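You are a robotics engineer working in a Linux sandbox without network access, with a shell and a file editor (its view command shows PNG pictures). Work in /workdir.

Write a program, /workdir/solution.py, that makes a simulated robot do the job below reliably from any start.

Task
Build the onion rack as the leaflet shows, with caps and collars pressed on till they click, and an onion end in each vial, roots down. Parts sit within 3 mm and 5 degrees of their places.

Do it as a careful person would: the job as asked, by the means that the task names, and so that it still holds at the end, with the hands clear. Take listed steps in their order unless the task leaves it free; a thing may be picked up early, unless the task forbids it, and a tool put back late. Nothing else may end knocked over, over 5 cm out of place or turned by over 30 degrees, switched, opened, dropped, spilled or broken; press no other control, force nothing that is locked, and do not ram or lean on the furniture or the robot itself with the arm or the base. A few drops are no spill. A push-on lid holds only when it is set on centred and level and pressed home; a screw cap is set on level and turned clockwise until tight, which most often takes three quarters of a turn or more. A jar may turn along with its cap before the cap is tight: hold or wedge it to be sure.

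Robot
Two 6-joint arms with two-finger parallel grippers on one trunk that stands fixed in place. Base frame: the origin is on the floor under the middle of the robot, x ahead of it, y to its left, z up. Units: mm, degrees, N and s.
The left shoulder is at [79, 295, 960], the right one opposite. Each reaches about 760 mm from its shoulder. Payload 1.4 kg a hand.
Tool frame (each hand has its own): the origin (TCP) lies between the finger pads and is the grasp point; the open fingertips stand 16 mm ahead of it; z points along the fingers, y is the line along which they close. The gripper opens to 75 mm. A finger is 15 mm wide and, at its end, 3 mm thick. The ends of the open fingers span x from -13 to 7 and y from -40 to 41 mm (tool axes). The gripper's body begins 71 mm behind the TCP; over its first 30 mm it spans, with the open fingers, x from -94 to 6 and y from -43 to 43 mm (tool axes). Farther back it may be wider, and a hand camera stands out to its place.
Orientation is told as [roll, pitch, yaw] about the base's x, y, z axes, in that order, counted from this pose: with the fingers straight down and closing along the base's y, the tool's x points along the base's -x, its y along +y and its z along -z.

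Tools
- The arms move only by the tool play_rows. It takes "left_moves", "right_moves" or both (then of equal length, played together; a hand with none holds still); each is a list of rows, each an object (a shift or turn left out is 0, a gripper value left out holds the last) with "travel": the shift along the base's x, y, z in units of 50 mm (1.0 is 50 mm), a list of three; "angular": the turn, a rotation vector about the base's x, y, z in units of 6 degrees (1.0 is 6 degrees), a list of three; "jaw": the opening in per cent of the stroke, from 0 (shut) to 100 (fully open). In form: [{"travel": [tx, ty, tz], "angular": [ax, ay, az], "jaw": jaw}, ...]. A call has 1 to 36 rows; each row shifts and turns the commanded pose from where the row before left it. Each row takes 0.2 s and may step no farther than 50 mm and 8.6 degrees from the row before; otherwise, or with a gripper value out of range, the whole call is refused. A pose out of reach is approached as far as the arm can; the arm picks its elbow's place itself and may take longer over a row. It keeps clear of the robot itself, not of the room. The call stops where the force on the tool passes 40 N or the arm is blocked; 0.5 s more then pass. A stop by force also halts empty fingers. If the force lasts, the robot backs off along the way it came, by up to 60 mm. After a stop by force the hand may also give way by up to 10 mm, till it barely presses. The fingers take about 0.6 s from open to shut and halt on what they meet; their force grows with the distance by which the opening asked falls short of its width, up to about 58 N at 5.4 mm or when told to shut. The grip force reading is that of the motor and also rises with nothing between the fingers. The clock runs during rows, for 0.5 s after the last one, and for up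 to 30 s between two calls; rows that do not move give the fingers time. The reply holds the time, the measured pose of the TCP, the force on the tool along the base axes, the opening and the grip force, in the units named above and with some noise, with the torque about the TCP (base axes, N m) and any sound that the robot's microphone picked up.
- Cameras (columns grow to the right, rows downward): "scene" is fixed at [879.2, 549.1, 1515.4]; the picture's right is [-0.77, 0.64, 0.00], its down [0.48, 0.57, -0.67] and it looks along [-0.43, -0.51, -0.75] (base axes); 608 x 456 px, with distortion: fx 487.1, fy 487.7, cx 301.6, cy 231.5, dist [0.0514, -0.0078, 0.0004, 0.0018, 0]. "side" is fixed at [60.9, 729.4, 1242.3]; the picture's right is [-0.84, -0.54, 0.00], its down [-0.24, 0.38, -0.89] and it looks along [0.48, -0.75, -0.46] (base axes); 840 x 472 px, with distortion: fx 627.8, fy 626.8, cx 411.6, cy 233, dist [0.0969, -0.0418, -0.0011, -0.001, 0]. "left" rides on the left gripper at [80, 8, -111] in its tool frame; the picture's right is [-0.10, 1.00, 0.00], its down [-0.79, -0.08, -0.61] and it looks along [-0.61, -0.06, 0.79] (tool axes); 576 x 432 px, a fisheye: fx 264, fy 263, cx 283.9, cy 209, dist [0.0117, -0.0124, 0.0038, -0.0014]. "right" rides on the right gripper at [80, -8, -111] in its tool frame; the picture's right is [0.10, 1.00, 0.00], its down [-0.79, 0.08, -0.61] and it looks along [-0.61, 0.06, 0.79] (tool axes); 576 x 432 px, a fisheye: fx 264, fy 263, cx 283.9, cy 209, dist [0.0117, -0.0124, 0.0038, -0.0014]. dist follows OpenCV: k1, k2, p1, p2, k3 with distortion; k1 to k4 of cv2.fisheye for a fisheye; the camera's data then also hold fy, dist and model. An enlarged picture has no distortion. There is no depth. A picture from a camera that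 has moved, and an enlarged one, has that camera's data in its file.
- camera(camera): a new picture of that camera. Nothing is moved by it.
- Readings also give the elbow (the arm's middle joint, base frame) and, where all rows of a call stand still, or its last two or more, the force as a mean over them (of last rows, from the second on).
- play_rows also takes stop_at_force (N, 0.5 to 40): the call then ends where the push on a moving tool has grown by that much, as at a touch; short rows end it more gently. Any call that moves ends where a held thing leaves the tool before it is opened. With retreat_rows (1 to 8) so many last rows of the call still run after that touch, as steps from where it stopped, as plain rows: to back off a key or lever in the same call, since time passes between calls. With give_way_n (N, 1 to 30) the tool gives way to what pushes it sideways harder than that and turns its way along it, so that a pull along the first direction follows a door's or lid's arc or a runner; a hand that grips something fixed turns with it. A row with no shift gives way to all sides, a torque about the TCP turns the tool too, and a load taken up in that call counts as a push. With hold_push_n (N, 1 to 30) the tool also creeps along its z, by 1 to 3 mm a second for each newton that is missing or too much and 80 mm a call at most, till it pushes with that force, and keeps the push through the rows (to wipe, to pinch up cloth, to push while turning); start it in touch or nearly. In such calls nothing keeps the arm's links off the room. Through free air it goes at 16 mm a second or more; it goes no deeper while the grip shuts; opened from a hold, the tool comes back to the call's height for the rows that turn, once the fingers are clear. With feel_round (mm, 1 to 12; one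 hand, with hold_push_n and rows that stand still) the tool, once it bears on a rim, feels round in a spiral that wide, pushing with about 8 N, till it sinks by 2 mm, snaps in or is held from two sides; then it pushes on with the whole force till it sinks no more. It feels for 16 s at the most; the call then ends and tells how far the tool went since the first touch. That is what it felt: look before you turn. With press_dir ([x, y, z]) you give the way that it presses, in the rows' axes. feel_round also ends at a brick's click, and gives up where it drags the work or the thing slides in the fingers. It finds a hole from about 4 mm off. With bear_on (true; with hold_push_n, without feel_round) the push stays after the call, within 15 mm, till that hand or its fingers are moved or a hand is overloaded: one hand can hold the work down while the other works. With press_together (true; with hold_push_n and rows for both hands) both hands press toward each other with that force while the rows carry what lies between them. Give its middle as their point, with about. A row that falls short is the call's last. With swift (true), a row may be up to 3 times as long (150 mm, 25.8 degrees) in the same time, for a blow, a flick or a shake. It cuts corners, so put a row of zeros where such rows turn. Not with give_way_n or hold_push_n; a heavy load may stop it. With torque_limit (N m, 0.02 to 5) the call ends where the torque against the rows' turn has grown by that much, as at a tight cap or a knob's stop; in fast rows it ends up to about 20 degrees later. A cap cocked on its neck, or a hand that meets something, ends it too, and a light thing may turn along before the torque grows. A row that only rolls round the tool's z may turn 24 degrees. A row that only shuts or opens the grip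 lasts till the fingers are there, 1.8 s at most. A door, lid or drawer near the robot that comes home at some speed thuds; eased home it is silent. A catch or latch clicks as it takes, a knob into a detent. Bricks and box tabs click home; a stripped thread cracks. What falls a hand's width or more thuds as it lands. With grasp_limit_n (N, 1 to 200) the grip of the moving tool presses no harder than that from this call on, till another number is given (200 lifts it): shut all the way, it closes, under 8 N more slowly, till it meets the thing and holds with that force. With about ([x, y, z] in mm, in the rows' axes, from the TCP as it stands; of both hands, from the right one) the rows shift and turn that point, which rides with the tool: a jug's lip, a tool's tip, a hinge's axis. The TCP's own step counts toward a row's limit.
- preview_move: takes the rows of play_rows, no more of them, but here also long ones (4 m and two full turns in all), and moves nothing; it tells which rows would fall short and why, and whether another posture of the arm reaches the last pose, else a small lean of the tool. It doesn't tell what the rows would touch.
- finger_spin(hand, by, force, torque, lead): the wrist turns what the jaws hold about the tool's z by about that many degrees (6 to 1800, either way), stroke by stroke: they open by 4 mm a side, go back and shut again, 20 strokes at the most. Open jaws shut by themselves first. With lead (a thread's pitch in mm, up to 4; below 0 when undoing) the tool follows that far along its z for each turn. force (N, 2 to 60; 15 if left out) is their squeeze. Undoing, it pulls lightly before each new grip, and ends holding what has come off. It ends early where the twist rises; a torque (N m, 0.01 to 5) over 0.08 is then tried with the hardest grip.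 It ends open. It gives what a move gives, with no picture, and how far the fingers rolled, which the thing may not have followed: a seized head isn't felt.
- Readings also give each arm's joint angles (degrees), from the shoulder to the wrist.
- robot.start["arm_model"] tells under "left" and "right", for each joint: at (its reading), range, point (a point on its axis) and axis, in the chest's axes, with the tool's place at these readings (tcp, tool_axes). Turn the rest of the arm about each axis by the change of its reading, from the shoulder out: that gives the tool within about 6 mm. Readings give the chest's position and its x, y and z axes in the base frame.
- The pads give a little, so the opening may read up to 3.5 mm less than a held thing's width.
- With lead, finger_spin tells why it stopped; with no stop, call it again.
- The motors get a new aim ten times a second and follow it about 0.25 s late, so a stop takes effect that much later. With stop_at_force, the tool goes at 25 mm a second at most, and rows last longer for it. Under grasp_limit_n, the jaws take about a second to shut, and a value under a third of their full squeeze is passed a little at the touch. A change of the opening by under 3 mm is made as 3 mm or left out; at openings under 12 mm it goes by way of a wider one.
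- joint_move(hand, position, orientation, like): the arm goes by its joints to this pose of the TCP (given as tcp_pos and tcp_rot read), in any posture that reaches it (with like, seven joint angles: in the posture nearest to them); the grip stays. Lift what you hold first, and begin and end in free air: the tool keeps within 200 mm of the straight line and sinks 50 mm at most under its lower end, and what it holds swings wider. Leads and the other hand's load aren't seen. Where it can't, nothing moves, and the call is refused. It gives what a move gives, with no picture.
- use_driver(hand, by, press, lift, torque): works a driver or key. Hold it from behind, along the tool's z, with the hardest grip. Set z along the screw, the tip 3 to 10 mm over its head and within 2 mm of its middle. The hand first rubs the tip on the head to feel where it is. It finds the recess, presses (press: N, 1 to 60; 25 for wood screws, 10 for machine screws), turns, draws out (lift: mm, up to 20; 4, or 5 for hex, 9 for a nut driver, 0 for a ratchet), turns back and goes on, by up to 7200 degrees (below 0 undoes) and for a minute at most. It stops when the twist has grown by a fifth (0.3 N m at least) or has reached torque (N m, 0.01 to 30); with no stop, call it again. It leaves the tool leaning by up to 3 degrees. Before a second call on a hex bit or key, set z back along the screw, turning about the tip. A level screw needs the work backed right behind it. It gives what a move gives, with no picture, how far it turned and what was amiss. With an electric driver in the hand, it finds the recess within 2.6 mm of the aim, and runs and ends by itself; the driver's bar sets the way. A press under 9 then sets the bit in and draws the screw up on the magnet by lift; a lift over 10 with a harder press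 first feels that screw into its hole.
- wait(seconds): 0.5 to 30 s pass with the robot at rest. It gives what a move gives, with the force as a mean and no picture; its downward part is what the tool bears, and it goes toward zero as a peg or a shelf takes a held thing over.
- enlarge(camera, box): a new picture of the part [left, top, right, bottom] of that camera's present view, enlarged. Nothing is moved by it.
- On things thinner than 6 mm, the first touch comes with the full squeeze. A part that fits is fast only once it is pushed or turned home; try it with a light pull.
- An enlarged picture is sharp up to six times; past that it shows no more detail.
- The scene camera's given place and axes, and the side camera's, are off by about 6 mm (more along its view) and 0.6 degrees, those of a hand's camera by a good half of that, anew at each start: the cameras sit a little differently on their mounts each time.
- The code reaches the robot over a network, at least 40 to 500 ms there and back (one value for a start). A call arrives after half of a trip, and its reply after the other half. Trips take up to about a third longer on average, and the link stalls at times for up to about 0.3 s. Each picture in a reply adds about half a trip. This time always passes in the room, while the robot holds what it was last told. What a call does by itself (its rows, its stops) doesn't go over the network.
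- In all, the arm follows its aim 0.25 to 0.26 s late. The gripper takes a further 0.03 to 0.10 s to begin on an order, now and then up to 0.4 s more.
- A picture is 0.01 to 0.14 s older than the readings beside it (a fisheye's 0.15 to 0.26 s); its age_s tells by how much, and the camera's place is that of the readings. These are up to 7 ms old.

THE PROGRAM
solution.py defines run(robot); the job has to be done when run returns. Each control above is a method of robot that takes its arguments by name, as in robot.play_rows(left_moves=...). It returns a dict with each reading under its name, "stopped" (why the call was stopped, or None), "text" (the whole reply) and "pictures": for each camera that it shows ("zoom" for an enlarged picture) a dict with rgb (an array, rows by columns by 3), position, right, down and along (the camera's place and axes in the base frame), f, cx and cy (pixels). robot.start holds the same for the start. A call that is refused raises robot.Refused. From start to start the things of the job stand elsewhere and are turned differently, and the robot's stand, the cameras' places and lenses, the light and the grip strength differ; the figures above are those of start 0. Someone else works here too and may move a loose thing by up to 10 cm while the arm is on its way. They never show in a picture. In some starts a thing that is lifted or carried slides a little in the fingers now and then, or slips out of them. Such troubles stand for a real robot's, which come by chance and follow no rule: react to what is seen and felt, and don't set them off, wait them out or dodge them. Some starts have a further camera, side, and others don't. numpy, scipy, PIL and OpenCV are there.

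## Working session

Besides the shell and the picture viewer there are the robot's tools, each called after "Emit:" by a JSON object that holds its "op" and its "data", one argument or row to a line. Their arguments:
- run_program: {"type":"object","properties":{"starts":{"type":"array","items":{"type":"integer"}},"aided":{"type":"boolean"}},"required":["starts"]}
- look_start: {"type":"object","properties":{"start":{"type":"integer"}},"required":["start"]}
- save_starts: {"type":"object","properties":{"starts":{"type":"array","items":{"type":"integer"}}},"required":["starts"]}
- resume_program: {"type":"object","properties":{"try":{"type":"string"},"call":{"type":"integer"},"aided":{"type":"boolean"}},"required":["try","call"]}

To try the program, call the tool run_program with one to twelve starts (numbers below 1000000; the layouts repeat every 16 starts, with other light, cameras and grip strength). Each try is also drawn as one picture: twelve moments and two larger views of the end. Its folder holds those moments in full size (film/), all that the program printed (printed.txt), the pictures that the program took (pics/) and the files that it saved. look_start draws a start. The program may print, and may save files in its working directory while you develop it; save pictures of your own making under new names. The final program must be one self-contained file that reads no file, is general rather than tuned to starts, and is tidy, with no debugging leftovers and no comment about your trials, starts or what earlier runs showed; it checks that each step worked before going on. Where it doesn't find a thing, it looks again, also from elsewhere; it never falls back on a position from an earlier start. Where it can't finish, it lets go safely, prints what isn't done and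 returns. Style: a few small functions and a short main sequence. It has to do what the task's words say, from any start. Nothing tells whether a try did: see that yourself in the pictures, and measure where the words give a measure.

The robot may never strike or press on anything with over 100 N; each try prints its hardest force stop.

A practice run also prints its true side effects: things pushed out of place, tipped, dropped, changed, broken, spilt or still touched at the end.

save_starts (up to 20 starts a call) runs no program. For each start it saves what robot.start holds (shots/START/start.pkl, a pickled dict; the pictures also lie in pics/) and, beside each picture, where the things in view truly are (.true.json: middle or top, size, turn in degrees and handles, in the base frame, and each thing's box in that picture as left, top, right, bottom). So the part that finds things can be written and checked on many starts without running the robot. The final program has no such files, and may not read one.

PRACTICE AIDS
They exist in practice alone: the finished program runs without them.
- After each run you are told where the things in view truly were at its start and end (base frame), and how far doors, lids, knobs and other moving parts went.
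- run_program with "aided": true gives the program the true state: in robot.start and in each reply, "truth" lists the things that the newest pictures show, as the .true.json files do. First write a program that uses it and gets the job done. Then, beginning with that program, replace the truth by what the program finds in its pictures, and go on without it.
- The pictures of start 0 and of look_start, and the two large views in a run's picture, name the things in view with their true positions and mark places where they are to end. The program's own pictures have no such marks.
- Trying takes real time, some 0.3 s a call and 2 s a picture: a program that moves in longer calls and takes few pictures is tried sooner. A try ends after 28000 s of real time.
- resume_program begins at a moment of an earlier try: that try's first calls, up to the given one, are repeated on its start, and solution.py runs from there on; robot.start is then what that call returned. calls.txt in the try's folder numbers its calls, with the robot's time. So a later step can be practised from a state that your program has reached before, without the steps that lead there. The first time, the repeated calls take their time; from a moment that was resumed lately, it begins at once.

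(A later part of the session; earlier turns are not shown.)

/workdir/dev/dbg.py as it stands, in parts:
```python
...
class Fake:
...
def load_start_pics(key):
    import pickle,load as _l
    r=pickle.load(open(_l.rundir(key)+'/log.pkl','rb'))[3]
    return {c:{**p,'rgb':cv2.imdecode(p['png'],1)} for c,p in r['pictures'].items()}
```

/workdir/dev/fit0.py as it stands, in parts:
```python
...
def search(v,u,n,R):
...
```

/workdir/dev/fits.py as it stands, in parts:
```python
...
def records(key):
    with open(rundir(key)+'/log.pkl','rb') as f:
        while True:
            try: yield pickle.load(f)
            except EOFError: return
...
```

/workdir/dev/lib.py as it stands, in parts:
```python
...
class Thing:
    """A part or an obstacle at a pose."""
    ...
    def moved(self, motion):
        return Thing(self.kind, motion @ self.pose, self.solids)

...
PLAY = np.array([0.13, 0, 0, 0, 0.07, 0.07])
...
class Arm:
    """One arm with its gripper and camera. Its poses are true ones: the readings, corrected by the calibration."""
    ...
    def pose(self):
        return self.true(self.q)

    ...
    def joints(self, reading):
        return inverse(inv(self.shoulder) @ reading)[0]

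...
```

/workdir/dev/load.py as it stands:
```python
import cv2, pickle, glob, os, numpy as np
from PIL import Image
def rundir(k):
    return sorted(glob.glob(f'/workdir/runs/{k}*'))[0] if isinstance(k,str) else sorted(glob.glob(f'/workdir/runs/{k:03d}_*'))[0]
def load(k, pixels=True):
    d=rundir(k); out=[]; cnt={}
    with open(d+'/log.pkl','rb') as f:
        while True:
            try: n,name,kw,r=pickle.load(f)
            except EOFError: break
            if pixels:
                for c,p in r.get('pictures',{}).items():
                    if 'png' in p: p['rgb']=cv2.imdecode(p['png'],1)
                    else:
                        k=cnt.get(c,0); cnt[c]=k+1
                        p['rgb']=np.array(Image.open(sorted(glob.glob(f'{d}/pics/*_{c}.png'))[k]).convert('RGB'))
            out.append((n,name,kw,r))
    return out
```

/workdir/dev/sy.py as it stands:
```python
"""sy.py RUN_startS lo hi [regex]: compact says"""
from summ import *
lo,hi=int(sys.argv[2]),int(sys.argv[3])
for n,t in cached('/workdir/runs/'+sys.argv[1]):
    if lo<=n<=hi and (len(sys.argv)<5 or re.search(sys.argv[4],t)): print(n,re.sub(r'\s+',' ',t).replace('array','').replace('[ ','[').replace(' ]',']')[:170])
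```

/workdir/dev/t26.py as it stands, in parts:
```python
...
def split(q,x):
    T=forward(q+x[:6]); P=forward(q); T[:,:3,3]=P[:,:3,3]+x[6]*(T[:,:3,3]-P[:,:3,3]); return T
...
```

View /tmp/m1.png

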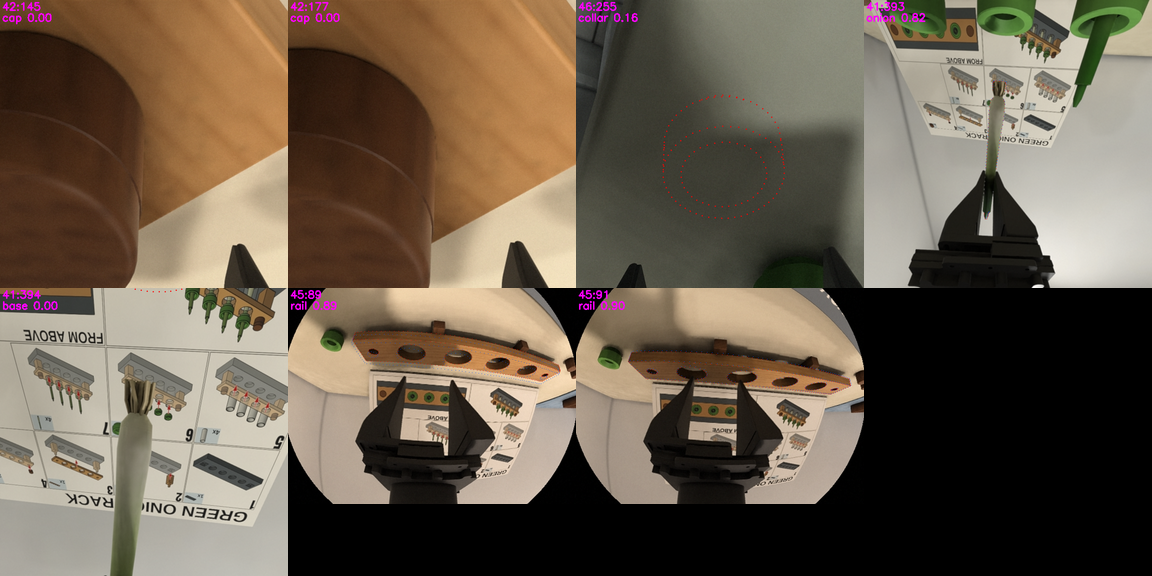

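```bash
cd /workdir/dev && export OMP_NUM_THREADS=1 OPENBLAS_NUM_THREADS=1 && cat > t36.py <<'E'
"""t36.py RUN lo hi: calibrated tool pose per call, force, fits"""
from dbg import *
from fits import records
key=sys.argv[1]; lo,hi=int(sys.argv[2]),int(sys.argv[3]); np.set_printoptions(precision=1)
for n,name,kw,r in records(key):
    if n>hi: break
    if name=='start': arms={s:Arm(Fake({**r,'pictures':load_start_pics(key)}),s) for s in('left','right')}
    if name=='note' and kw.get('what')=='cal':
        a=arms[kw['side']]; a.zero,a.flex,a.mount,a.foot,a.offset=kw['zero'],kw['flex'],kw['mount'],kw['foot'],kw['offset']
    if name=='play_rows':
        s='left' if 'left_moves' in kw else 'right'; a=arms[s]; a.reply=r; m=a.joints(a.reading); a.q=np.clip(a.q,m-PLAY,m+PLAY)
        if n>=lo: print(n,a.pose[:3,3],'p%.1f'%-np.degrees(np.arctan2(a.pose[2,0],-a.pose[2,2])),'q',a.q[1:4].round(1),'F',r.get(s+'_mean force',r[s+'_ft_force']),'g',a.gap)
    if n>=lo and name=='note' and kw.get('what')=='align':
        t=Thing(*kw['things'][0]); print('   fit',t.kind,'%.2f'%kw['share'],t.middle,'->',t.moved(kw['move']).middle)
E
python3 t36.py 019_start45 88 95; python3 t36.py 019_start45 128 134;  python3 sy.py 019_start44 188 232 'PLAN|sink|enter' | cut -c1-160; python3 sy.py 019_start44 336 384 'PLAN|press|enter' | cut -c1-110
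```

```text
88 [ 662.9 -135.   808.2] p35.4 q [72.9 31.6 38.7] F [8.53, 2.72, -0.7] g 49.9
   fit rail 0.89 [670.1 -75.3 758. ] -> [667.3 -73.9 754.7]
90 [ 663.5 -129.7  781.3] p35.7 q [73.8 36.3 32.9] F [4.38, 1.11, 0.93] g 49.9
   fit rail 0.90 [667.3 -73.9 754.7] -> [668.4 -74.5 755.1]
92 [ 663.1 -130.7  773.6] p35.7 q [74.  37.7 31.4] F [-8.62, -3.22, 1.53] g 49.9
93 [ 667.4 -128.7  771.3] p36.5 q [75.1 36.2 30.8] F [-2.2, -0.85, 1.88] g 49.9
94 [ 670.  -127.6  772.5] p37.1 q [75.4 35.4 30.6] F [-8.01, -2.89, 1.65] g 21.4
95 [ 670.3 -127.7  773.4] p37.2 q [75.4 35.4 30.6] F [4.56, 1.41, 0.08] g 50.2
   fit rail 0.87 [679.7 -72.8 757.5] -> [679.7 -72.4 755.3]
129 [677.4 -70.7 797.5] p45.3 q [74.5 35.3 24.6] F [-2.83, -0.64, 1.2] g 49.9
   fit rail 0.87 [679.7 -72.4 755.3] -> [679.3 -73.4 754.4]
131 [673.6 -75.1 766.8] p44.4 q [76.3 38.2 21.1] F [-2.96, -0.54, 1.56] g 49.9
132 [676.  -72.2 762.3] p44.6 q [77.6 36.9 20.7] F [-10.96, -5.2, 2.04] g 49.9
133 [685.2 -68.3 775.4] p47.1 q [77.2 36.  19.2] F [-4.17, -1.88, 2.99] g 23.9
134 [681.1 -68.  795.9] p45.8 q [76.2 32.3 25.1] F [5.85, 3.04, -2.13] g 23.6
188 PLAN vial right final [388 173 783] -> [507 -87 754] cost 4.4 pitch 30>30 hold [-2. -3.5 90.9] t=232 cpu 1
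204  enter True h 51.8 [-9.2 -5.2 51.3 -0.9 1.6 0.1] F [0.6, -0.7, 2.1] gap 30.6 clicks 0 true (([-2.5, -0.8, 51.]), 7)
207  sink False h 13.2 [-3.1 0.4 13.1 0.3 0.4 -0.1] F [2.4, 1.3, 5.7] gap 30.6 clicks 0 true (([0.1, 0. , 13.]), 4)
216  enter True h 52.2 [-13. -6.3 51.4 -1.2 2.3 0.2] F [-2.9, -1.8, 2.7] gap 30.6 clicks 0 true (([-6.9, -5. , 52.]), 10)
219  sink False h 13.0 [-0.9 1.8 12.8 0.8 -0.1 0.2] F [-0.1, -0.6, 5.4] gap 30.4 clicks 0 true (([-1., -0., 13.]), 7)
228  enter True h 52.5 [-9.6 -4.9 51.9 -0.8 2. -0.2] F [2.6, 0.4, 1.1] gap 30.2 clicks 0 true (([-4.2, -2.3, 50.]), 8)
231  sink False h 14.6 [-1.8 1.3 14.5 0.4 0.1 -0.1] F [3.8, 0.0, 6.3] gap 30.2 clicks 0 true (([-0. , 0.9, 13.]), 6)
336 PLAN collar right final [706 -458 749] -> [500 -89 835] cost 3.4 pitch 45>45 hold [-5.6 1. 20.7] t=742 cpu
351  enter False h 7.1 [6. 2.2 6.7 0.2 -1.4 0.2] F [-0.3, -0.8, 4.9] gap 31.8 clicks 0 true (([-2.6, 56. , 0.6
360  enter False h 7.3 [6.3 1.7 6.9 0.3 -1.4 0.1] F [-5.2, -2.1, 4.3] gap 31.8 clicks 0 true (([-3.1, 55.9, 0.
369  enter False h 7.3 [1.9 6.1 6.8 1.3 -0.6 0.5] F [-4.1, -2.9, 4.0] gap 31.8 clicks 0 true (([-3. , 55.9, 0.
378  enter True h 2.1 [0.1 -0.6 1.9 -0.5 -0.2 0.3] F [-2.0, -1.3, 3.4] gap 31.8 clicks 0 true (([-3.2, 54.9, 1
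382  press True h 1.3 [0.1 -0.2 1.1 -0.6 -0.2 0.4] F [3.1, 1.5, 0.5] gap 31.8 clicks 1 true (([-3.2, 54.9, 1.]
```

```bash
cd /workdir/dev && export OMP_NUM_THREADS=1 OPENBLAS_NUM_THREADS=1 && cat > t37.py <<'E'
"""rail picks: how far rail and hand move (forward, up) in the last descent and on closing"""
import sys,re,glob,os,numpy as np
from fits import records
for d in sorted(sum((glob.glob('/workdir/runs/%s*'%k) for k in sys.argv[1:]),[])):
    key=os.path.basename(d); C=[]; kind=None
    for n,name,kw,r in records(key):
        if name=='note' and kw.get('text','').startswith('PLAN'):
            kind=kw['text'].split()[1]; p=re.search(r'pitch (\S+)>',kw['text']).group(1)
            if kind=='cap': break
        if name=='play_rows':
            s='left' if 'left_moves' in kw else 'right'; T=[t for t in r['truth'] if 'rail' in t['name']]
            C.append((np.array(r[s+'_tcp_pos']),T and np.array(T[0]['centre']),T and T[0]['tilt']))
            if 'grasp_limit_n' in kw and kind=='rail':
                f=lambda v:'%+.0f,%+.0f'%(v[0],v[2])
                print(key[-2:],'p'+p,'descent hand',f(C[-2][0]-C[-3][0]),'rail',f(C[-2][1]-C[-4][1]),'| close hand',f(C[-1][0]-C[-2][0]),'rail',f(C[-1][1]-C[-2][1]),'tilt',C[-1][2],'gap',r[s+'_finger_gap'])
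E
python3 t37.py 017 019
```

```text
32 p45 descent hand +1,-4 rail +0,+0 | close hand +3,+1 rail +2,+1 tilt 1 gap 21.3
33 p21 descent hand -2,-13 rail +0,+0 | close hand +1,+1 rail +2,+0 tilt 0 gap 28.1
34 p21 descent hand +1,-4 rail +0,+0 | close hand +2,+1 rail +3,+0 tilt 0 gap 26.7
35 p30 descent hand +1,-6 rail +2,+0 | close hand +1,+1 rail +6,+0 tilt 1 gap 28.9
36 p15 descent hand -0,-8 rail +0,+0 | close hand -0,-2 rail +1,+0 tilt 0 gap 29.0
36 p15 descent hand +1,-10 rail +0,+0 | close hand +1,+0 rail +1,+0 tilt 0 gap 29.0
36 p15 descent hand -0,-10 rail +0,+0 | close hand +1,+0 rail +1,+0 tilt 0 gap 29.0
36 p15 descent hand +3,-6 rail +0,+0 | close hand +1,+1 rail +3,+0 tilt 0 gap 26.9
37 p45 descent hand +7,-2 rail +1,+0 | close hand -1,+1 rail +0,+0 tilt 0 gap 0.0
37 p45 descent hand -2,-18 rail +4,+0 | close hand +6,+9 rail +12,+8 tilt 21 gap 25.7
38 p18 descent hand -5,-20 rail +0,+0 | close hand +1,+0 rail +3,+0 tilt 0 gap 28.9
39 p30 descent hand +1,-7 rail +0,+0 | close hand +1,+3 rail -3,+1 tilt 3 gap 25.6
40 p27 descent hand -1,-11 rail +0,+0 | close hand +0,-0 rail +2,+0 tilt 0 gap 28.6
41 p24 descent hand -3,-15 rail +0,+0 | close hand +1,+0 rail +1,+0 tilt 0 gap 28.0
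42 p21 descent hand -2,-14 rail +0,+0 | close hand +0,+0 rail +2,+0 tilt 0 gap 28.2
43 p30 descent hand -4,-18 rail +0,+0 | close hand +2,+1 rail +3,+0 tilt 1 gap 28.6
44 p27 descent hand +0,-9 rail +0,+0 | close hand +1,-1 rail -4,+0 tilt 1 gap 25.8
45 p36 descent hand +5,-2 rail -1,+0 | close hand +3,+2 rail +12,+0 tilt 0 gap 21.4
45 p45 descent hand +2,-4 rail +0,+0 | close hand +9,+14 rail +17,+11 tilt 26 gap 23.9
46 p33 descent hand -2,-10 rail +0,+0 | close hand +2,+3 rail +3,+3 tilt 6 gap 26.3
47 p30 descent hand +2,-3 rail +0,+0 | close hand +0,+0 rail +3,+0 tilt 1 gap 26.1
```

```bash
cd /workdir && ls && cat build.sh && wc -l src/*
```

```text
__pycache__
build.sh
cases
dev
lib_truth.py
mont.py
old
pics
runs
shots
solution.py
src
start0
#!/bin/bash
# usage: build.sh [extra dev files...]  -> solution.py ; dev/lib.py holds the sources alone
cd /workdir; cat src/*.py > dev/lib.py; cat dev/lib.py "$@" > solution.py; python3 -m py_compile solution.py
   96 src/1_geometry.py
  153 src/2_parts.py
  182 src/3_vision.py
  239 src/4_arm.py
  163 src/5_plan.py
  202 src/6_find.py
  163 src/7_survey.py
  217 src/8_handle.py
   87 src/9_job.py
 1502 total
```

```bash
cd /workdir && cat src/1_geometry.py src/2_parts.py src/3_vision.py
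```

```text
"""Builds the green onion rack: posts, rail, caps, vials, collars and onions, in the leaflet's order.

Poses are 4 x 4 matrices in mm, angles are in degrees. Each arm first calibrates itself on the slate base, and
every part is then found, gripped, lined up and checked by fitting its outline to the hand cameras' pictures.
"""
from collections import namedtuple
from contextlib import suppress
from functools import lru_cache
from itertools import product

import cv2
import numpy as np
from scipy import ndimage
from scipy.optimize import least_squares
from scipy.spatial.transform import Rotation

X, Y, Z = np.eye(3)
inv = np.linalg.inv
norm = np.linalg.norm


class Trouble(Exception):
    """A step did not work out."""


# ---------------------------------------------------------------- geometry

def shift(*v):
    v = np.asarray(v[0] if len(v) == 1 else v, float)
    pose = np.tile(np.eye(4), v.shape[:-1] + (1, 1))
    pose[..., :3, 3] = v
    return pose


def turn(axis, angle):
    angle = np.radians(angle)
    i, j = {'x': (1, 2), 'y': (2, 0), 'z': (0, 1)}[axis]
    pose = np.tile(np.eye(4), np.shape(angle) + (1, 1))
    pose[..., i, i] = pose[..., j, j] = np.cos(angle)
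    pose[..., j, i], pose[..., i, j] = np.sin(angle), -np.sin(angle)
    return pose


def frame(axes, origin):
    pose = shift(origin)
    pose[:3, :3] = Rotation.from_matrix(axes).as_matrix()
    return pose


def twist(v):
    """The pose for three shifts and a rotation vector."""
    pose = shift(v[:3])
    pose[:3, :3] = cv2.Rodrigues(np.radians(v[3:]))[0]
    return pose


def gap_between(a, b):
    """The shift and the rotation vector, both in base axes, that lead from pose a to pose b."""
    spin = Rotation.from_matrix(b[:3, :3] @ a[:3, :3].T).as_rotvec(degrees=True)
    return np.r_[b[:3, 3] - a[:3, 3], spin]


def displaced(pose, v):
    """The pose shifted, and turned about its own origin, by v in base axes."""
    return shift(pose[:3, 3]) @ twist(v) @ shift(-pose[:3, 3]) @ pose


def carry(pose, points):
    return np.asarray(points, float) @ np.swapaxes(pose[..., :3, :3], -1, -2) + pose[..., None, :3, 3]


def raised(pose, height):
    return shift(0, 0, height) @ pose


def yaw_of(pose):
    return np.degrees(np.arctan2(pose[1, 0], pose[0, 0]))


def tilt_of(pose):
    return np.degrees(np.arccos(np.clip(pose[2, 2], -1, 1)))


def wrap(angle, period=360):
    return (angle + period / 2) % period - period / 2


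def grid(xs, ys, step, z):
    x, y = np.meshgrid(np.arange(*xs, step), np.arange(*ys, step), indexing='ij')
    return np.dstack([x, y, np.full(x.shape, z)])


def tool_pose(point, heading, pitch):
    """The tool at a point with its pads upright, its fingers leaning by pitch from straight down toward heading."""
    return shift(point) @ turn('z', heading) @ turn('y', 180 - np.asarray(pitch))


# ---------------------------------------------------------------- the parts

TABLE = 740.0
SOCKETS, WELLS = (-132, 132), (-84, -28, 28, 84)
# A part is a stack of boxes and cylinders, each (half length, half width, radius, bottom, top), from its foot up.
SHAPES = {
    'base': [(155, 45, 0, 0, 28)],
    'rail': [(152, 25, 0, 0, 12)],
    'post': [(12.8, 12.8, 0, 0.2, 57.8), (0, 0, 6, 58, 77), (0, 0, 4, 77, 80)],
    'cap': [(0, 0, 12, 0, 17.8)],
    'vial': [(0, 0, 16, 0, 88)],
    'collar': [(0, 0, 12.3, 0, 7), (0, 0, 17, 7, 19)],
    'onion': [(0, 0, 4.4, 0, 120), (0, 0, 0.1, 120, 135)],
    'leaflet': [(1, 212, 0, 0, 300)],
}
# Openings in a part's top, each (place along x, half side, radius).
HOLES = {
    'base': [(x, 13.5, 0) for x in SOCKETS] + [(x, 0, 16.7) for x in WELLS],
    'rail': [(x, 0, 6.6) for x in SOCKETS] + [(x, 0, 16.7) for x in WELLS],
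    'collar': [(0, 0, 12)],
}
# An onion's outline from its roots up, and the rings that show in a vial's glass, as (radius, height).
ONION = [(5.2, 0.3), (5, 4), (3.2, 8.9), (5.7, 12.3), (6.4, 20.4), (5.5, 40), (5.1, 70), (4.75, 122.6), (2.6, 124.3),
         (2.45, 129), (0.7, 135)]
VIAL = [(16, 4.2), (13.5, 4.2), (16, 88), (13.5, 87.5)]
# In the leaflet's order: each kind's places along the base and its foot's height there. Then, counted from there, the
# heights at which the foot is lined up, meets its hole or peg, has entered, may be let go, and is meant to be let go.
Seat = namedtuple('Seat', 'places height hover mouth entered free drop')
SEATS = {
    'post': Seat(SOCKETS, 14, 42, 14, 7, 5, 0),
    'rail': Seat((0,), 72, 50, 22, 17, 17, 0),
    'cap': Seat(SOCKETS, 84, 38, 10, 6, 0, 0),
    'vial': Seat(WELLS, 14, 98, 70, 62, 9, 0),
    'collar': Seat(WELLS, 95, 35, 7, 4, 0, 0),
    'onion': Seat(WELLS, 18, 116, 96, 84, 45, 27),
}


class Thing:
    """A part or an obstacle at a pose."""

    def __init__(self, kind, pose, solids=None):
        self.kind, self.pose, self.solids = kind, pose, solids or SHAPES[kind]
        self.height = self.solids[-1][4]

    @property
    def middle(self):
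        return carry(self.pose, [[0, 0, self.height / 2]])[0]

    @property
    def skin(self):
        """Points all round the thing."""
        points = [outline(hx, hy, radius, z, 14)[0] for hx, hy, radius, low, high in self.solids
                  for z in np.linspace(low, high, 2 + int((high - low) / 30))]
        return carry(self.pose, np.vstack(points))

    def moved(self, motion):
        return Thing(self.kind, motion @ self.pose, self.solids)

    def distance(self, points):
        """How far points lie outside the thing."""
        p = carry(inv(self.pose), points)
        best = np.inf
        for hx, hy, radius, low, high in self.solids:
            dx, dy = np.abs(p[..., 0]) - hx, np.abs(p[..., 1]) - hy
            side = np.hypot(np.maximum(dx, 0), np.maximum(dy, 0)) + np.minimum(np.maximum(dx, dy), 0) - radius
            end = np.maximum(low - p[..., 2], p[..., 2] - high)
            outside = np.hypot(np.maximum(side, 0), np.maximum(end, 0))
            best = np.minimum(best, outside + np.minimum(np.maximum(side, end), 0))
        return best

    def hides(self, eye, points, margin):
        """Which points the thing, grown by the margin, hides from the eye, or each from its own eye."""
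        start = carry(inv(self.pose), np.atleast_2d(eye))
        ray = carry(inv(self.pose), points) - start + 1e-9
        hidden = np.zeros(len(points), bool)
        for hx, hy, radius, low, high in self.solids:
            a = (np.array([-hx - radius, -hy - radius, low]) - margin - start) / ray
            b = (np.array([hx + radius, hy + radius, high]) + margin - start) / ray
            enter, leave = np.minimum(a, b).max(1), np.maximum(a, b).min(1)
            if radius:
                length = (ray[:, :2] ** 2).sum(1)
                nearest = -(ray * start)[:, :2].sum(1) / length
                chord = nearest ** 2 - ((start[:, :2] ** 2).sum(1) - (radius + margin) ** 2) / length
                half = np.sqrt(np.maximum(chord, 0))
                enter, leave = np.maximum(enter, nearest - half), np.minimum(leave, nearest + half)
            hidden |= (enter < leave) & (enter < 1) & (leave > 0)
        return hidden

    def edges(self, eye):
        """Points on the edges that the thing shows to the eye, and the edges' directions there."""
        ex, ey, _ = carry(inv(self.pose), [eye])[0] + 1e-9
        points, directions = joined(self.lines(ex, ey))
        shown = ~self.hides(eye, carry(self.pose, points), -0.15)
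        lines = [(points[shown], directions[shown])]
        if self.kind == 'vial':
            lines += [outline(0, 0, radius, z, 3 if z < 10 else 2) for radius, z in VIAL]
            lines += [segment((*side, 8), (*side, 86), 2.5) for side in flanks(13.5, ex, ey)]
        points, directions = joined(lines)
        return carry(self.pose, points), directions @ self.pose[:3, :3].T

    def lines(self, ex, ey):
        """The thing's edges and its outline from one side, in its own axes."""
        if self.kind == 'onion':
            return [outline(0, 0, 4.7, 0, 2)] + [segment((*a * side, low), (*b * side, high), 3)
                    for side in flanks(1, ex, ey) for (a, low), (b, high) in zip(ONION, ONION[1:])]
        step = 5.0 if self.kind in ('base', 'rail') else 2.0
        lines = [outline(half, half, radius, self.height, step, x) for x, half, radius in HOLES.get(self.kind, [])]
        for hx, hy, radius, low, high in self.solids:
            if self.kind != 'vial':
                lines.append(outline(hx, hy, radius, high, step))
            if self.kind != 'base':
                corners = flanks(radius, ex, ey) if radius else [(hx, hy), (-hx, hy), (-hx, -hy), (hx, -hy)]
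                lines += [segment((*corner, low), (*corner, high), 2.0) for corner in corners]
                lines.append(outline(hx, hy, radius, low, step))
        return lines


def joined(pieces):
    return [np.vstack(column) for column in zip(*pieces)]


def flanks(radius, ex, ey):
    """The two points of a circle that make its outline, seen from a point in its plane."""
    angles = np.arctan2(ey, ex) + np.array([-1, 1]) * np.arccos(min(1, radius / np.hypot(ex, ey)))
    return radius * np.c_[np.cos(angles), np.sin(angles)]


def resting(kind, yaw):
    """A part's pose where it rests over the origin."""
    return turn('z', yaw) @ (shift(-80, 0, 5.5) @ turn('y', 90) if kind == 'onion' else np.eye(4))


def level(pose):
    """The pose stood upright on the table."""
    return shift(*pose[:2, 3], TABLE) @ turn('z', yaw_of(pose))


def segment(a, b, step):
    a, b = np.array(a, float), np.array(b, float)
    count = max(3, int(norm(b - a) / step))
    return a + np.outer((np.arange(count) + 0.5) / count, b - a), np.tile((b - a) / norm(b - a), (count, 1))


def outline(hx, hy, radius, z, step, x=0):
    """Points and directions round a level circle or rectangle."""
    if radius:
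        a = np.linspace(0, 2 * np.pi, max(12, int(2 * np.pi * radius / step)), endpoint=False)
        return np.c_[x + radius * np.cos(a), radius * np.sin(a), z + 0 * a], np.c_[-np.sin(a), np.cos(a), 0 * a]
    corners = [(x + hx, hy, z), (x - hx, hy, z), (x - hx, -hy, z), (x + hx, -hy, z)]
    return joined(segment(corners[i - 1], corners[i], step) for i in range(4))


# ---------------------------------------------------------------- pictures

def sample(image, pixels, outside=None):
    """The image's values at pixel positions of any shape."""
    flat = pixels.reshape(-1, 2).astype(np.float32)
    grid = np.vstack([flat, np.zeros((-len(flat) % 1024, 2), np.float32)]).reshape(-1, 1024, 2)
    border = cv2.BORDER_REPLICATE if outside is None else cv2.BORDER_CONSTANT
    values = cv2.remap(image, grid, None, cv2.INTER_LINEAR, borderMode=border, borderValue=outside or 0)
    return values.reshape(-1, *image.shape[2:])[:len(flat)].reshape(*pixels.shape[:-1], *image.shape[2:])


def paint(image, pixels, value, margin):
    """Fills the convex hull of pixel positions, and a margin round it."""
    hull = cv2.convexHull(np.clip(pixels, -3000, 3000).astype(np.int32))
    cv2.fillConvexPoly(image, hull, value)
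    cv2.polylines(image, [hull], True, value, margin)


def contrast(slopes, pixels, across):
    """By how much a picture changes more across expected edges than along them."""
    du, dv = (sample(slope, pixels) for slope in slopes)
    cu, cv = across[..., :1], across[..., 1:]
    return norm(du * cu + dv * cv, axis=-1) - norm(dv * cu - du * cv, axis=-1)


class View:
    """A hand camera's picture, wide or enlarged, with the camera's pose and a map of what the hand hides."""

    def __init__(self, picture):
        self.rgb = picture['rgb']
        self.focal = np.array([picture['f'], picture.get('fy', picture['f'])])
        self.centre = np.array([picture['cx'], picture['cy']])
        self.fisheye = picture['dist'] if picture.get('model') == 'fisheye' else None
        self.pose = frame(np.array([picture['right'], picture['down'], picture['along']]).T, picture['position'])
        self.tone = cv2.GaussianBlur(np.sqrt(self.rgb.astype(np.float32) + 4), (0, 0), 0.8)
        self.blind = np.zeros(self.rgb.shape[:2], np.float32)
        if self.fisheye is not None:
            rows, columns = np.indices(self.blind.shape)
            self.blind[np.hypot(columns - self.centre[0], rows - self.centre[1]) > 1.06 * self.focal[0]] = 1

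    @property
    def eye(self):
        return self.pose[:3, 3]

    def project(self, points):
        p = (np.asarray(points, float) - self.eye) @ self.pose[:3, :3]
        if self.fisheye is None:
            return p[..., :2] / np.maximum(p[..., 2:], 1) * self.focal + self.centre
        radius = np.hypot(p[..., 0], p[..., 1]) + 1e-9
        angle = np.minimum(np.arctan2(radius, p[..., 2]), 1.5)
        bent = angle * np.polyval([*self.fisheye[3::-1], 1], angle ** 2)
        return p[..., :2] * (bent / radius)[..., None] * self.focal + self.centre

    def cover(self, points):
        """Marks the convex hull of the points as hidden."""
        paint(self.blind, self.project(points), 1, 2 + int(self.focal[0] / 100))

    def shows(self, pixels):
        return sample(self.blind, pixels, outside=1) < 0.01

    def edge_pixels(self, points, directions):
        """Where edge points fall in the picture, and the unit vectors across the edges there."""
        pixels = self.project(points)
        along = self.project(points + 0.1 * directions) - pixels
        return pixels, along[:, ::-1] * [-1, 1] / (norm(along, axis=1, keepdims=True) + 1e-9)

    def slopes(self, blur):
        tone = cv2.GaussianBlur(self.tone, (0, 0), blur)
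        return cv2.Sobel(tone, -1, 1, 0) * (blur / 4), cv2.Sobel(tone, -1, 0, 1) * (blur / 4)

    def edges_across(self, pixels, across, strong, reach):
        """The few clearest edges of the picture across each expected edge: how far across they lie, and how clear
        they are, from 0 to 1."""
        steps = np.arange(-reach - 1.5, reach + 1.51, 0.5)
        lines = pixels[:, None] + steps[:, None] * across[:, None]
        along = across[:, None, ::-1] * [-1, 1] * max(0.7, self.focal[0] / 600)
        profile = sum(sample(self.tone, lines + k * along) for k in range(-2, 3)) / 5
        slope = norm(profile[:, 2:] - profile[:, :-2], axis=2) / strong
        a, b, c = slope[:, :-2], slope[:, 1:-1], slope[:, 2:]
        offset = steps[2:-2] + 0.5 * np.clip(0.5 * (a - c) / (a - 2 * b + c - 1e-9), -1, 1)
        peaks = b * (b >= c) * (b > a)
        best = np.argsort(-peaks, axis=1)[:, :6]
        return np.take_along_axis(offset, best, 1), np.minimum(np.take_along_axis(peaks, best, 1), 1)


def visible_edges(view, things, others):
    """The things' edge points that neither they, the others nor the hand hide, and the contrast to expect."""
    found = []
    for thing in things:
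        points, directions = thing.edges(view.eye)
        shown = view.shows(view.project(points))
        for other in (*things, *others):
            if other is not thing and shown.any():
                shown &= ~other.hides(view.eye, points, -0.15 if other in things else 1.5)
        strong = np.full((shown.sum(), 1), 0.15 if thing.kind == 'vial' else 0.4)
        found.append((points[shown], directions[shown], strong))
    return joined(found)


def slide_edges(view, pixels, across, strong, reach):
    """Slides the expected edges over the picture. Gives the slide at which most of them meet an edge, and its merit."""
    stride = max(1.5, reach / 12)
    steps = stride * np.arange(-np.ceil(reach / stride), np.ceil(reach / stride) + 1)
    slides = np.stack(np.meshgrid(steps, steps), -1).reshape(-1, 2)
    at = pixels + slides[:, None]
    merit = np.clip(contrast(view.slopes(max(1, 0.6 * stride)), at, across) / strong[:, 0] / 2, -1, 1) * view.shows(at)
    merit = merit.mean(1) * (1 - 0.1 * (norm(slides, axis=1) / (reach + stride)) ** 2)
    return slides[merit.argmax()], merit.max()


def settle(x, rates, offsets, clear, widths, tries):
    """Moves parameters that are expected to be 0 +- 1 till the expected edges lie on edges of the picture, from several
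    starts and with ever narrower tolerance. Gives the best outcome, its merit, and the share of confirmed edges."""
    count, tight = len(rates), widths[-1]
    scatter = np.linalg.cholesky(inv(np.eye(6) + rates.T @ rates / (count * (1.5 * widths[0]) ** 2)))
    steps = np.random.default_rng(0).normal(size=(tries, 6)) @ scatter.T * (np.arange(tries) > 0)[:, None]
    for width in np.repeat(widths, 2):
        misses = offsets - (steps @ rates.T)[..., None]
        pulls = clear * np.exp(-0.5 * (misses / width) ** 2)
        weights = pulls / (pulls.sum(2, keepdims=True) + 0.15) * 40 / count / (0.7 * width) ** 2
        stiffness = (weights.sum(2)[:, None] * rates.T) @ rates + np.eye(6)
        steps = np.linalg.solve(stiffness, ((weights * offsets).sum(2) @ rates - x)[..., None])[..., 0]
    misses = offsets - (steps @ rates.T)[..., None]
    shares = (clear / (1 + (misses / (1.4 * tight)) ** 4)).max(2).mean(1)
    merits = shares - np.minimum((x + steps) ** 2, 16).sum(1) / 150
    best = merits.argmax()
    return x + steps[best], merits[best], shares[best]


def align(view, things, pivot, spread, reach, others=(), turns=(0,)):
    """Fits things, as one body, to a picture.

    They may shift and turn about the pivot pose's axes by about spread (three mm, three degrees); they are looked
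    for within reach mm and at the given turns about the pivot's z. Returns the motion that puts them right and
    the share of their edges that the picture then confirms.
    """
    scale = view.focal[0] / np.mean([norm(thing.middle - view.eye) for thing in things])
    tight, loose = np.hypot(0.45, 0.17 * scale), max(1.5, scale, reach * scale / 12)

    def motion(x, angle):
        return pivot @ twist(x * spread) @ turn('z', angle) @ inv(pivot)

    def expect(x, angle):
        move = motion(x, angle)
        points, directions, strong = visible_edges(view, [thing.moved(move) for thing in things], others)
        if len(points) < 20:
            raise Trouble('out of sight')
        pixels, across = view.edge_pixels(points, directions)
        rates = [view.project(carry(motion(x + 0.01 * e, angle) @ inv(move), points)) - pixels for e in np.eye(6)]
        return pixels, across, strong, np.stack(rates, 2) / 0.01

    def start(angle):
        pixels, across, strong, rates = expect(np.zeros(6), angle)
        slide, merit = slide_edges(view, pixels, across, strong, reach * scale)
        rates, wanted = rates.reshape(-1, 6), np.tile(slide, len(pixels))
        stiffness = rates.T @ rates + len(pixels) * (0.5 * loose) ** 2 * np.eye(6)
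        return merit + (angle == 0), angle, np.linalg.solve(stiffness, rates.T @ wanted)

    def finish(angle, x):
        for width, tries in (loose, 40), (np.sqrt(loose * tight), 10), (tight, 1):
            pixels, across, strong, rates = expect(x, angle)
            found, rates = view.edges_across(pixels, across, strong, 5 * width), np.einsum('ni,nik->nk', across, rates)
            x, merit, share = settle(x, rates, *found, np.geomspace(width, tight, 4), tries)
        return merit - 0.05 * (angle != 0), float(share), motion(x, angle)

    try:
        fits = [finish(angle, x) for _, angle, x in sorted(map(start, turns), key=lambda first: -first[0])[:4]]
    except Trouble:
        return np.eye(4), 0.0
    _, share, move = max(fits, key=lambda fit: fit[0])
    return move, share


def refit(view, things, others, pivot, spread, reach, turns=(0,), least=0.0):
    """Corrects the poses of things, as one body, if a picture confirms at least a share of their edges. Returns
    the share that it confirms."""
    move, share = align(view, things, pivot, spread, reach, others, turns)
    if share >= least:
        for thing in things:
            thing.pose = move @ thing.pose
    return share
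```

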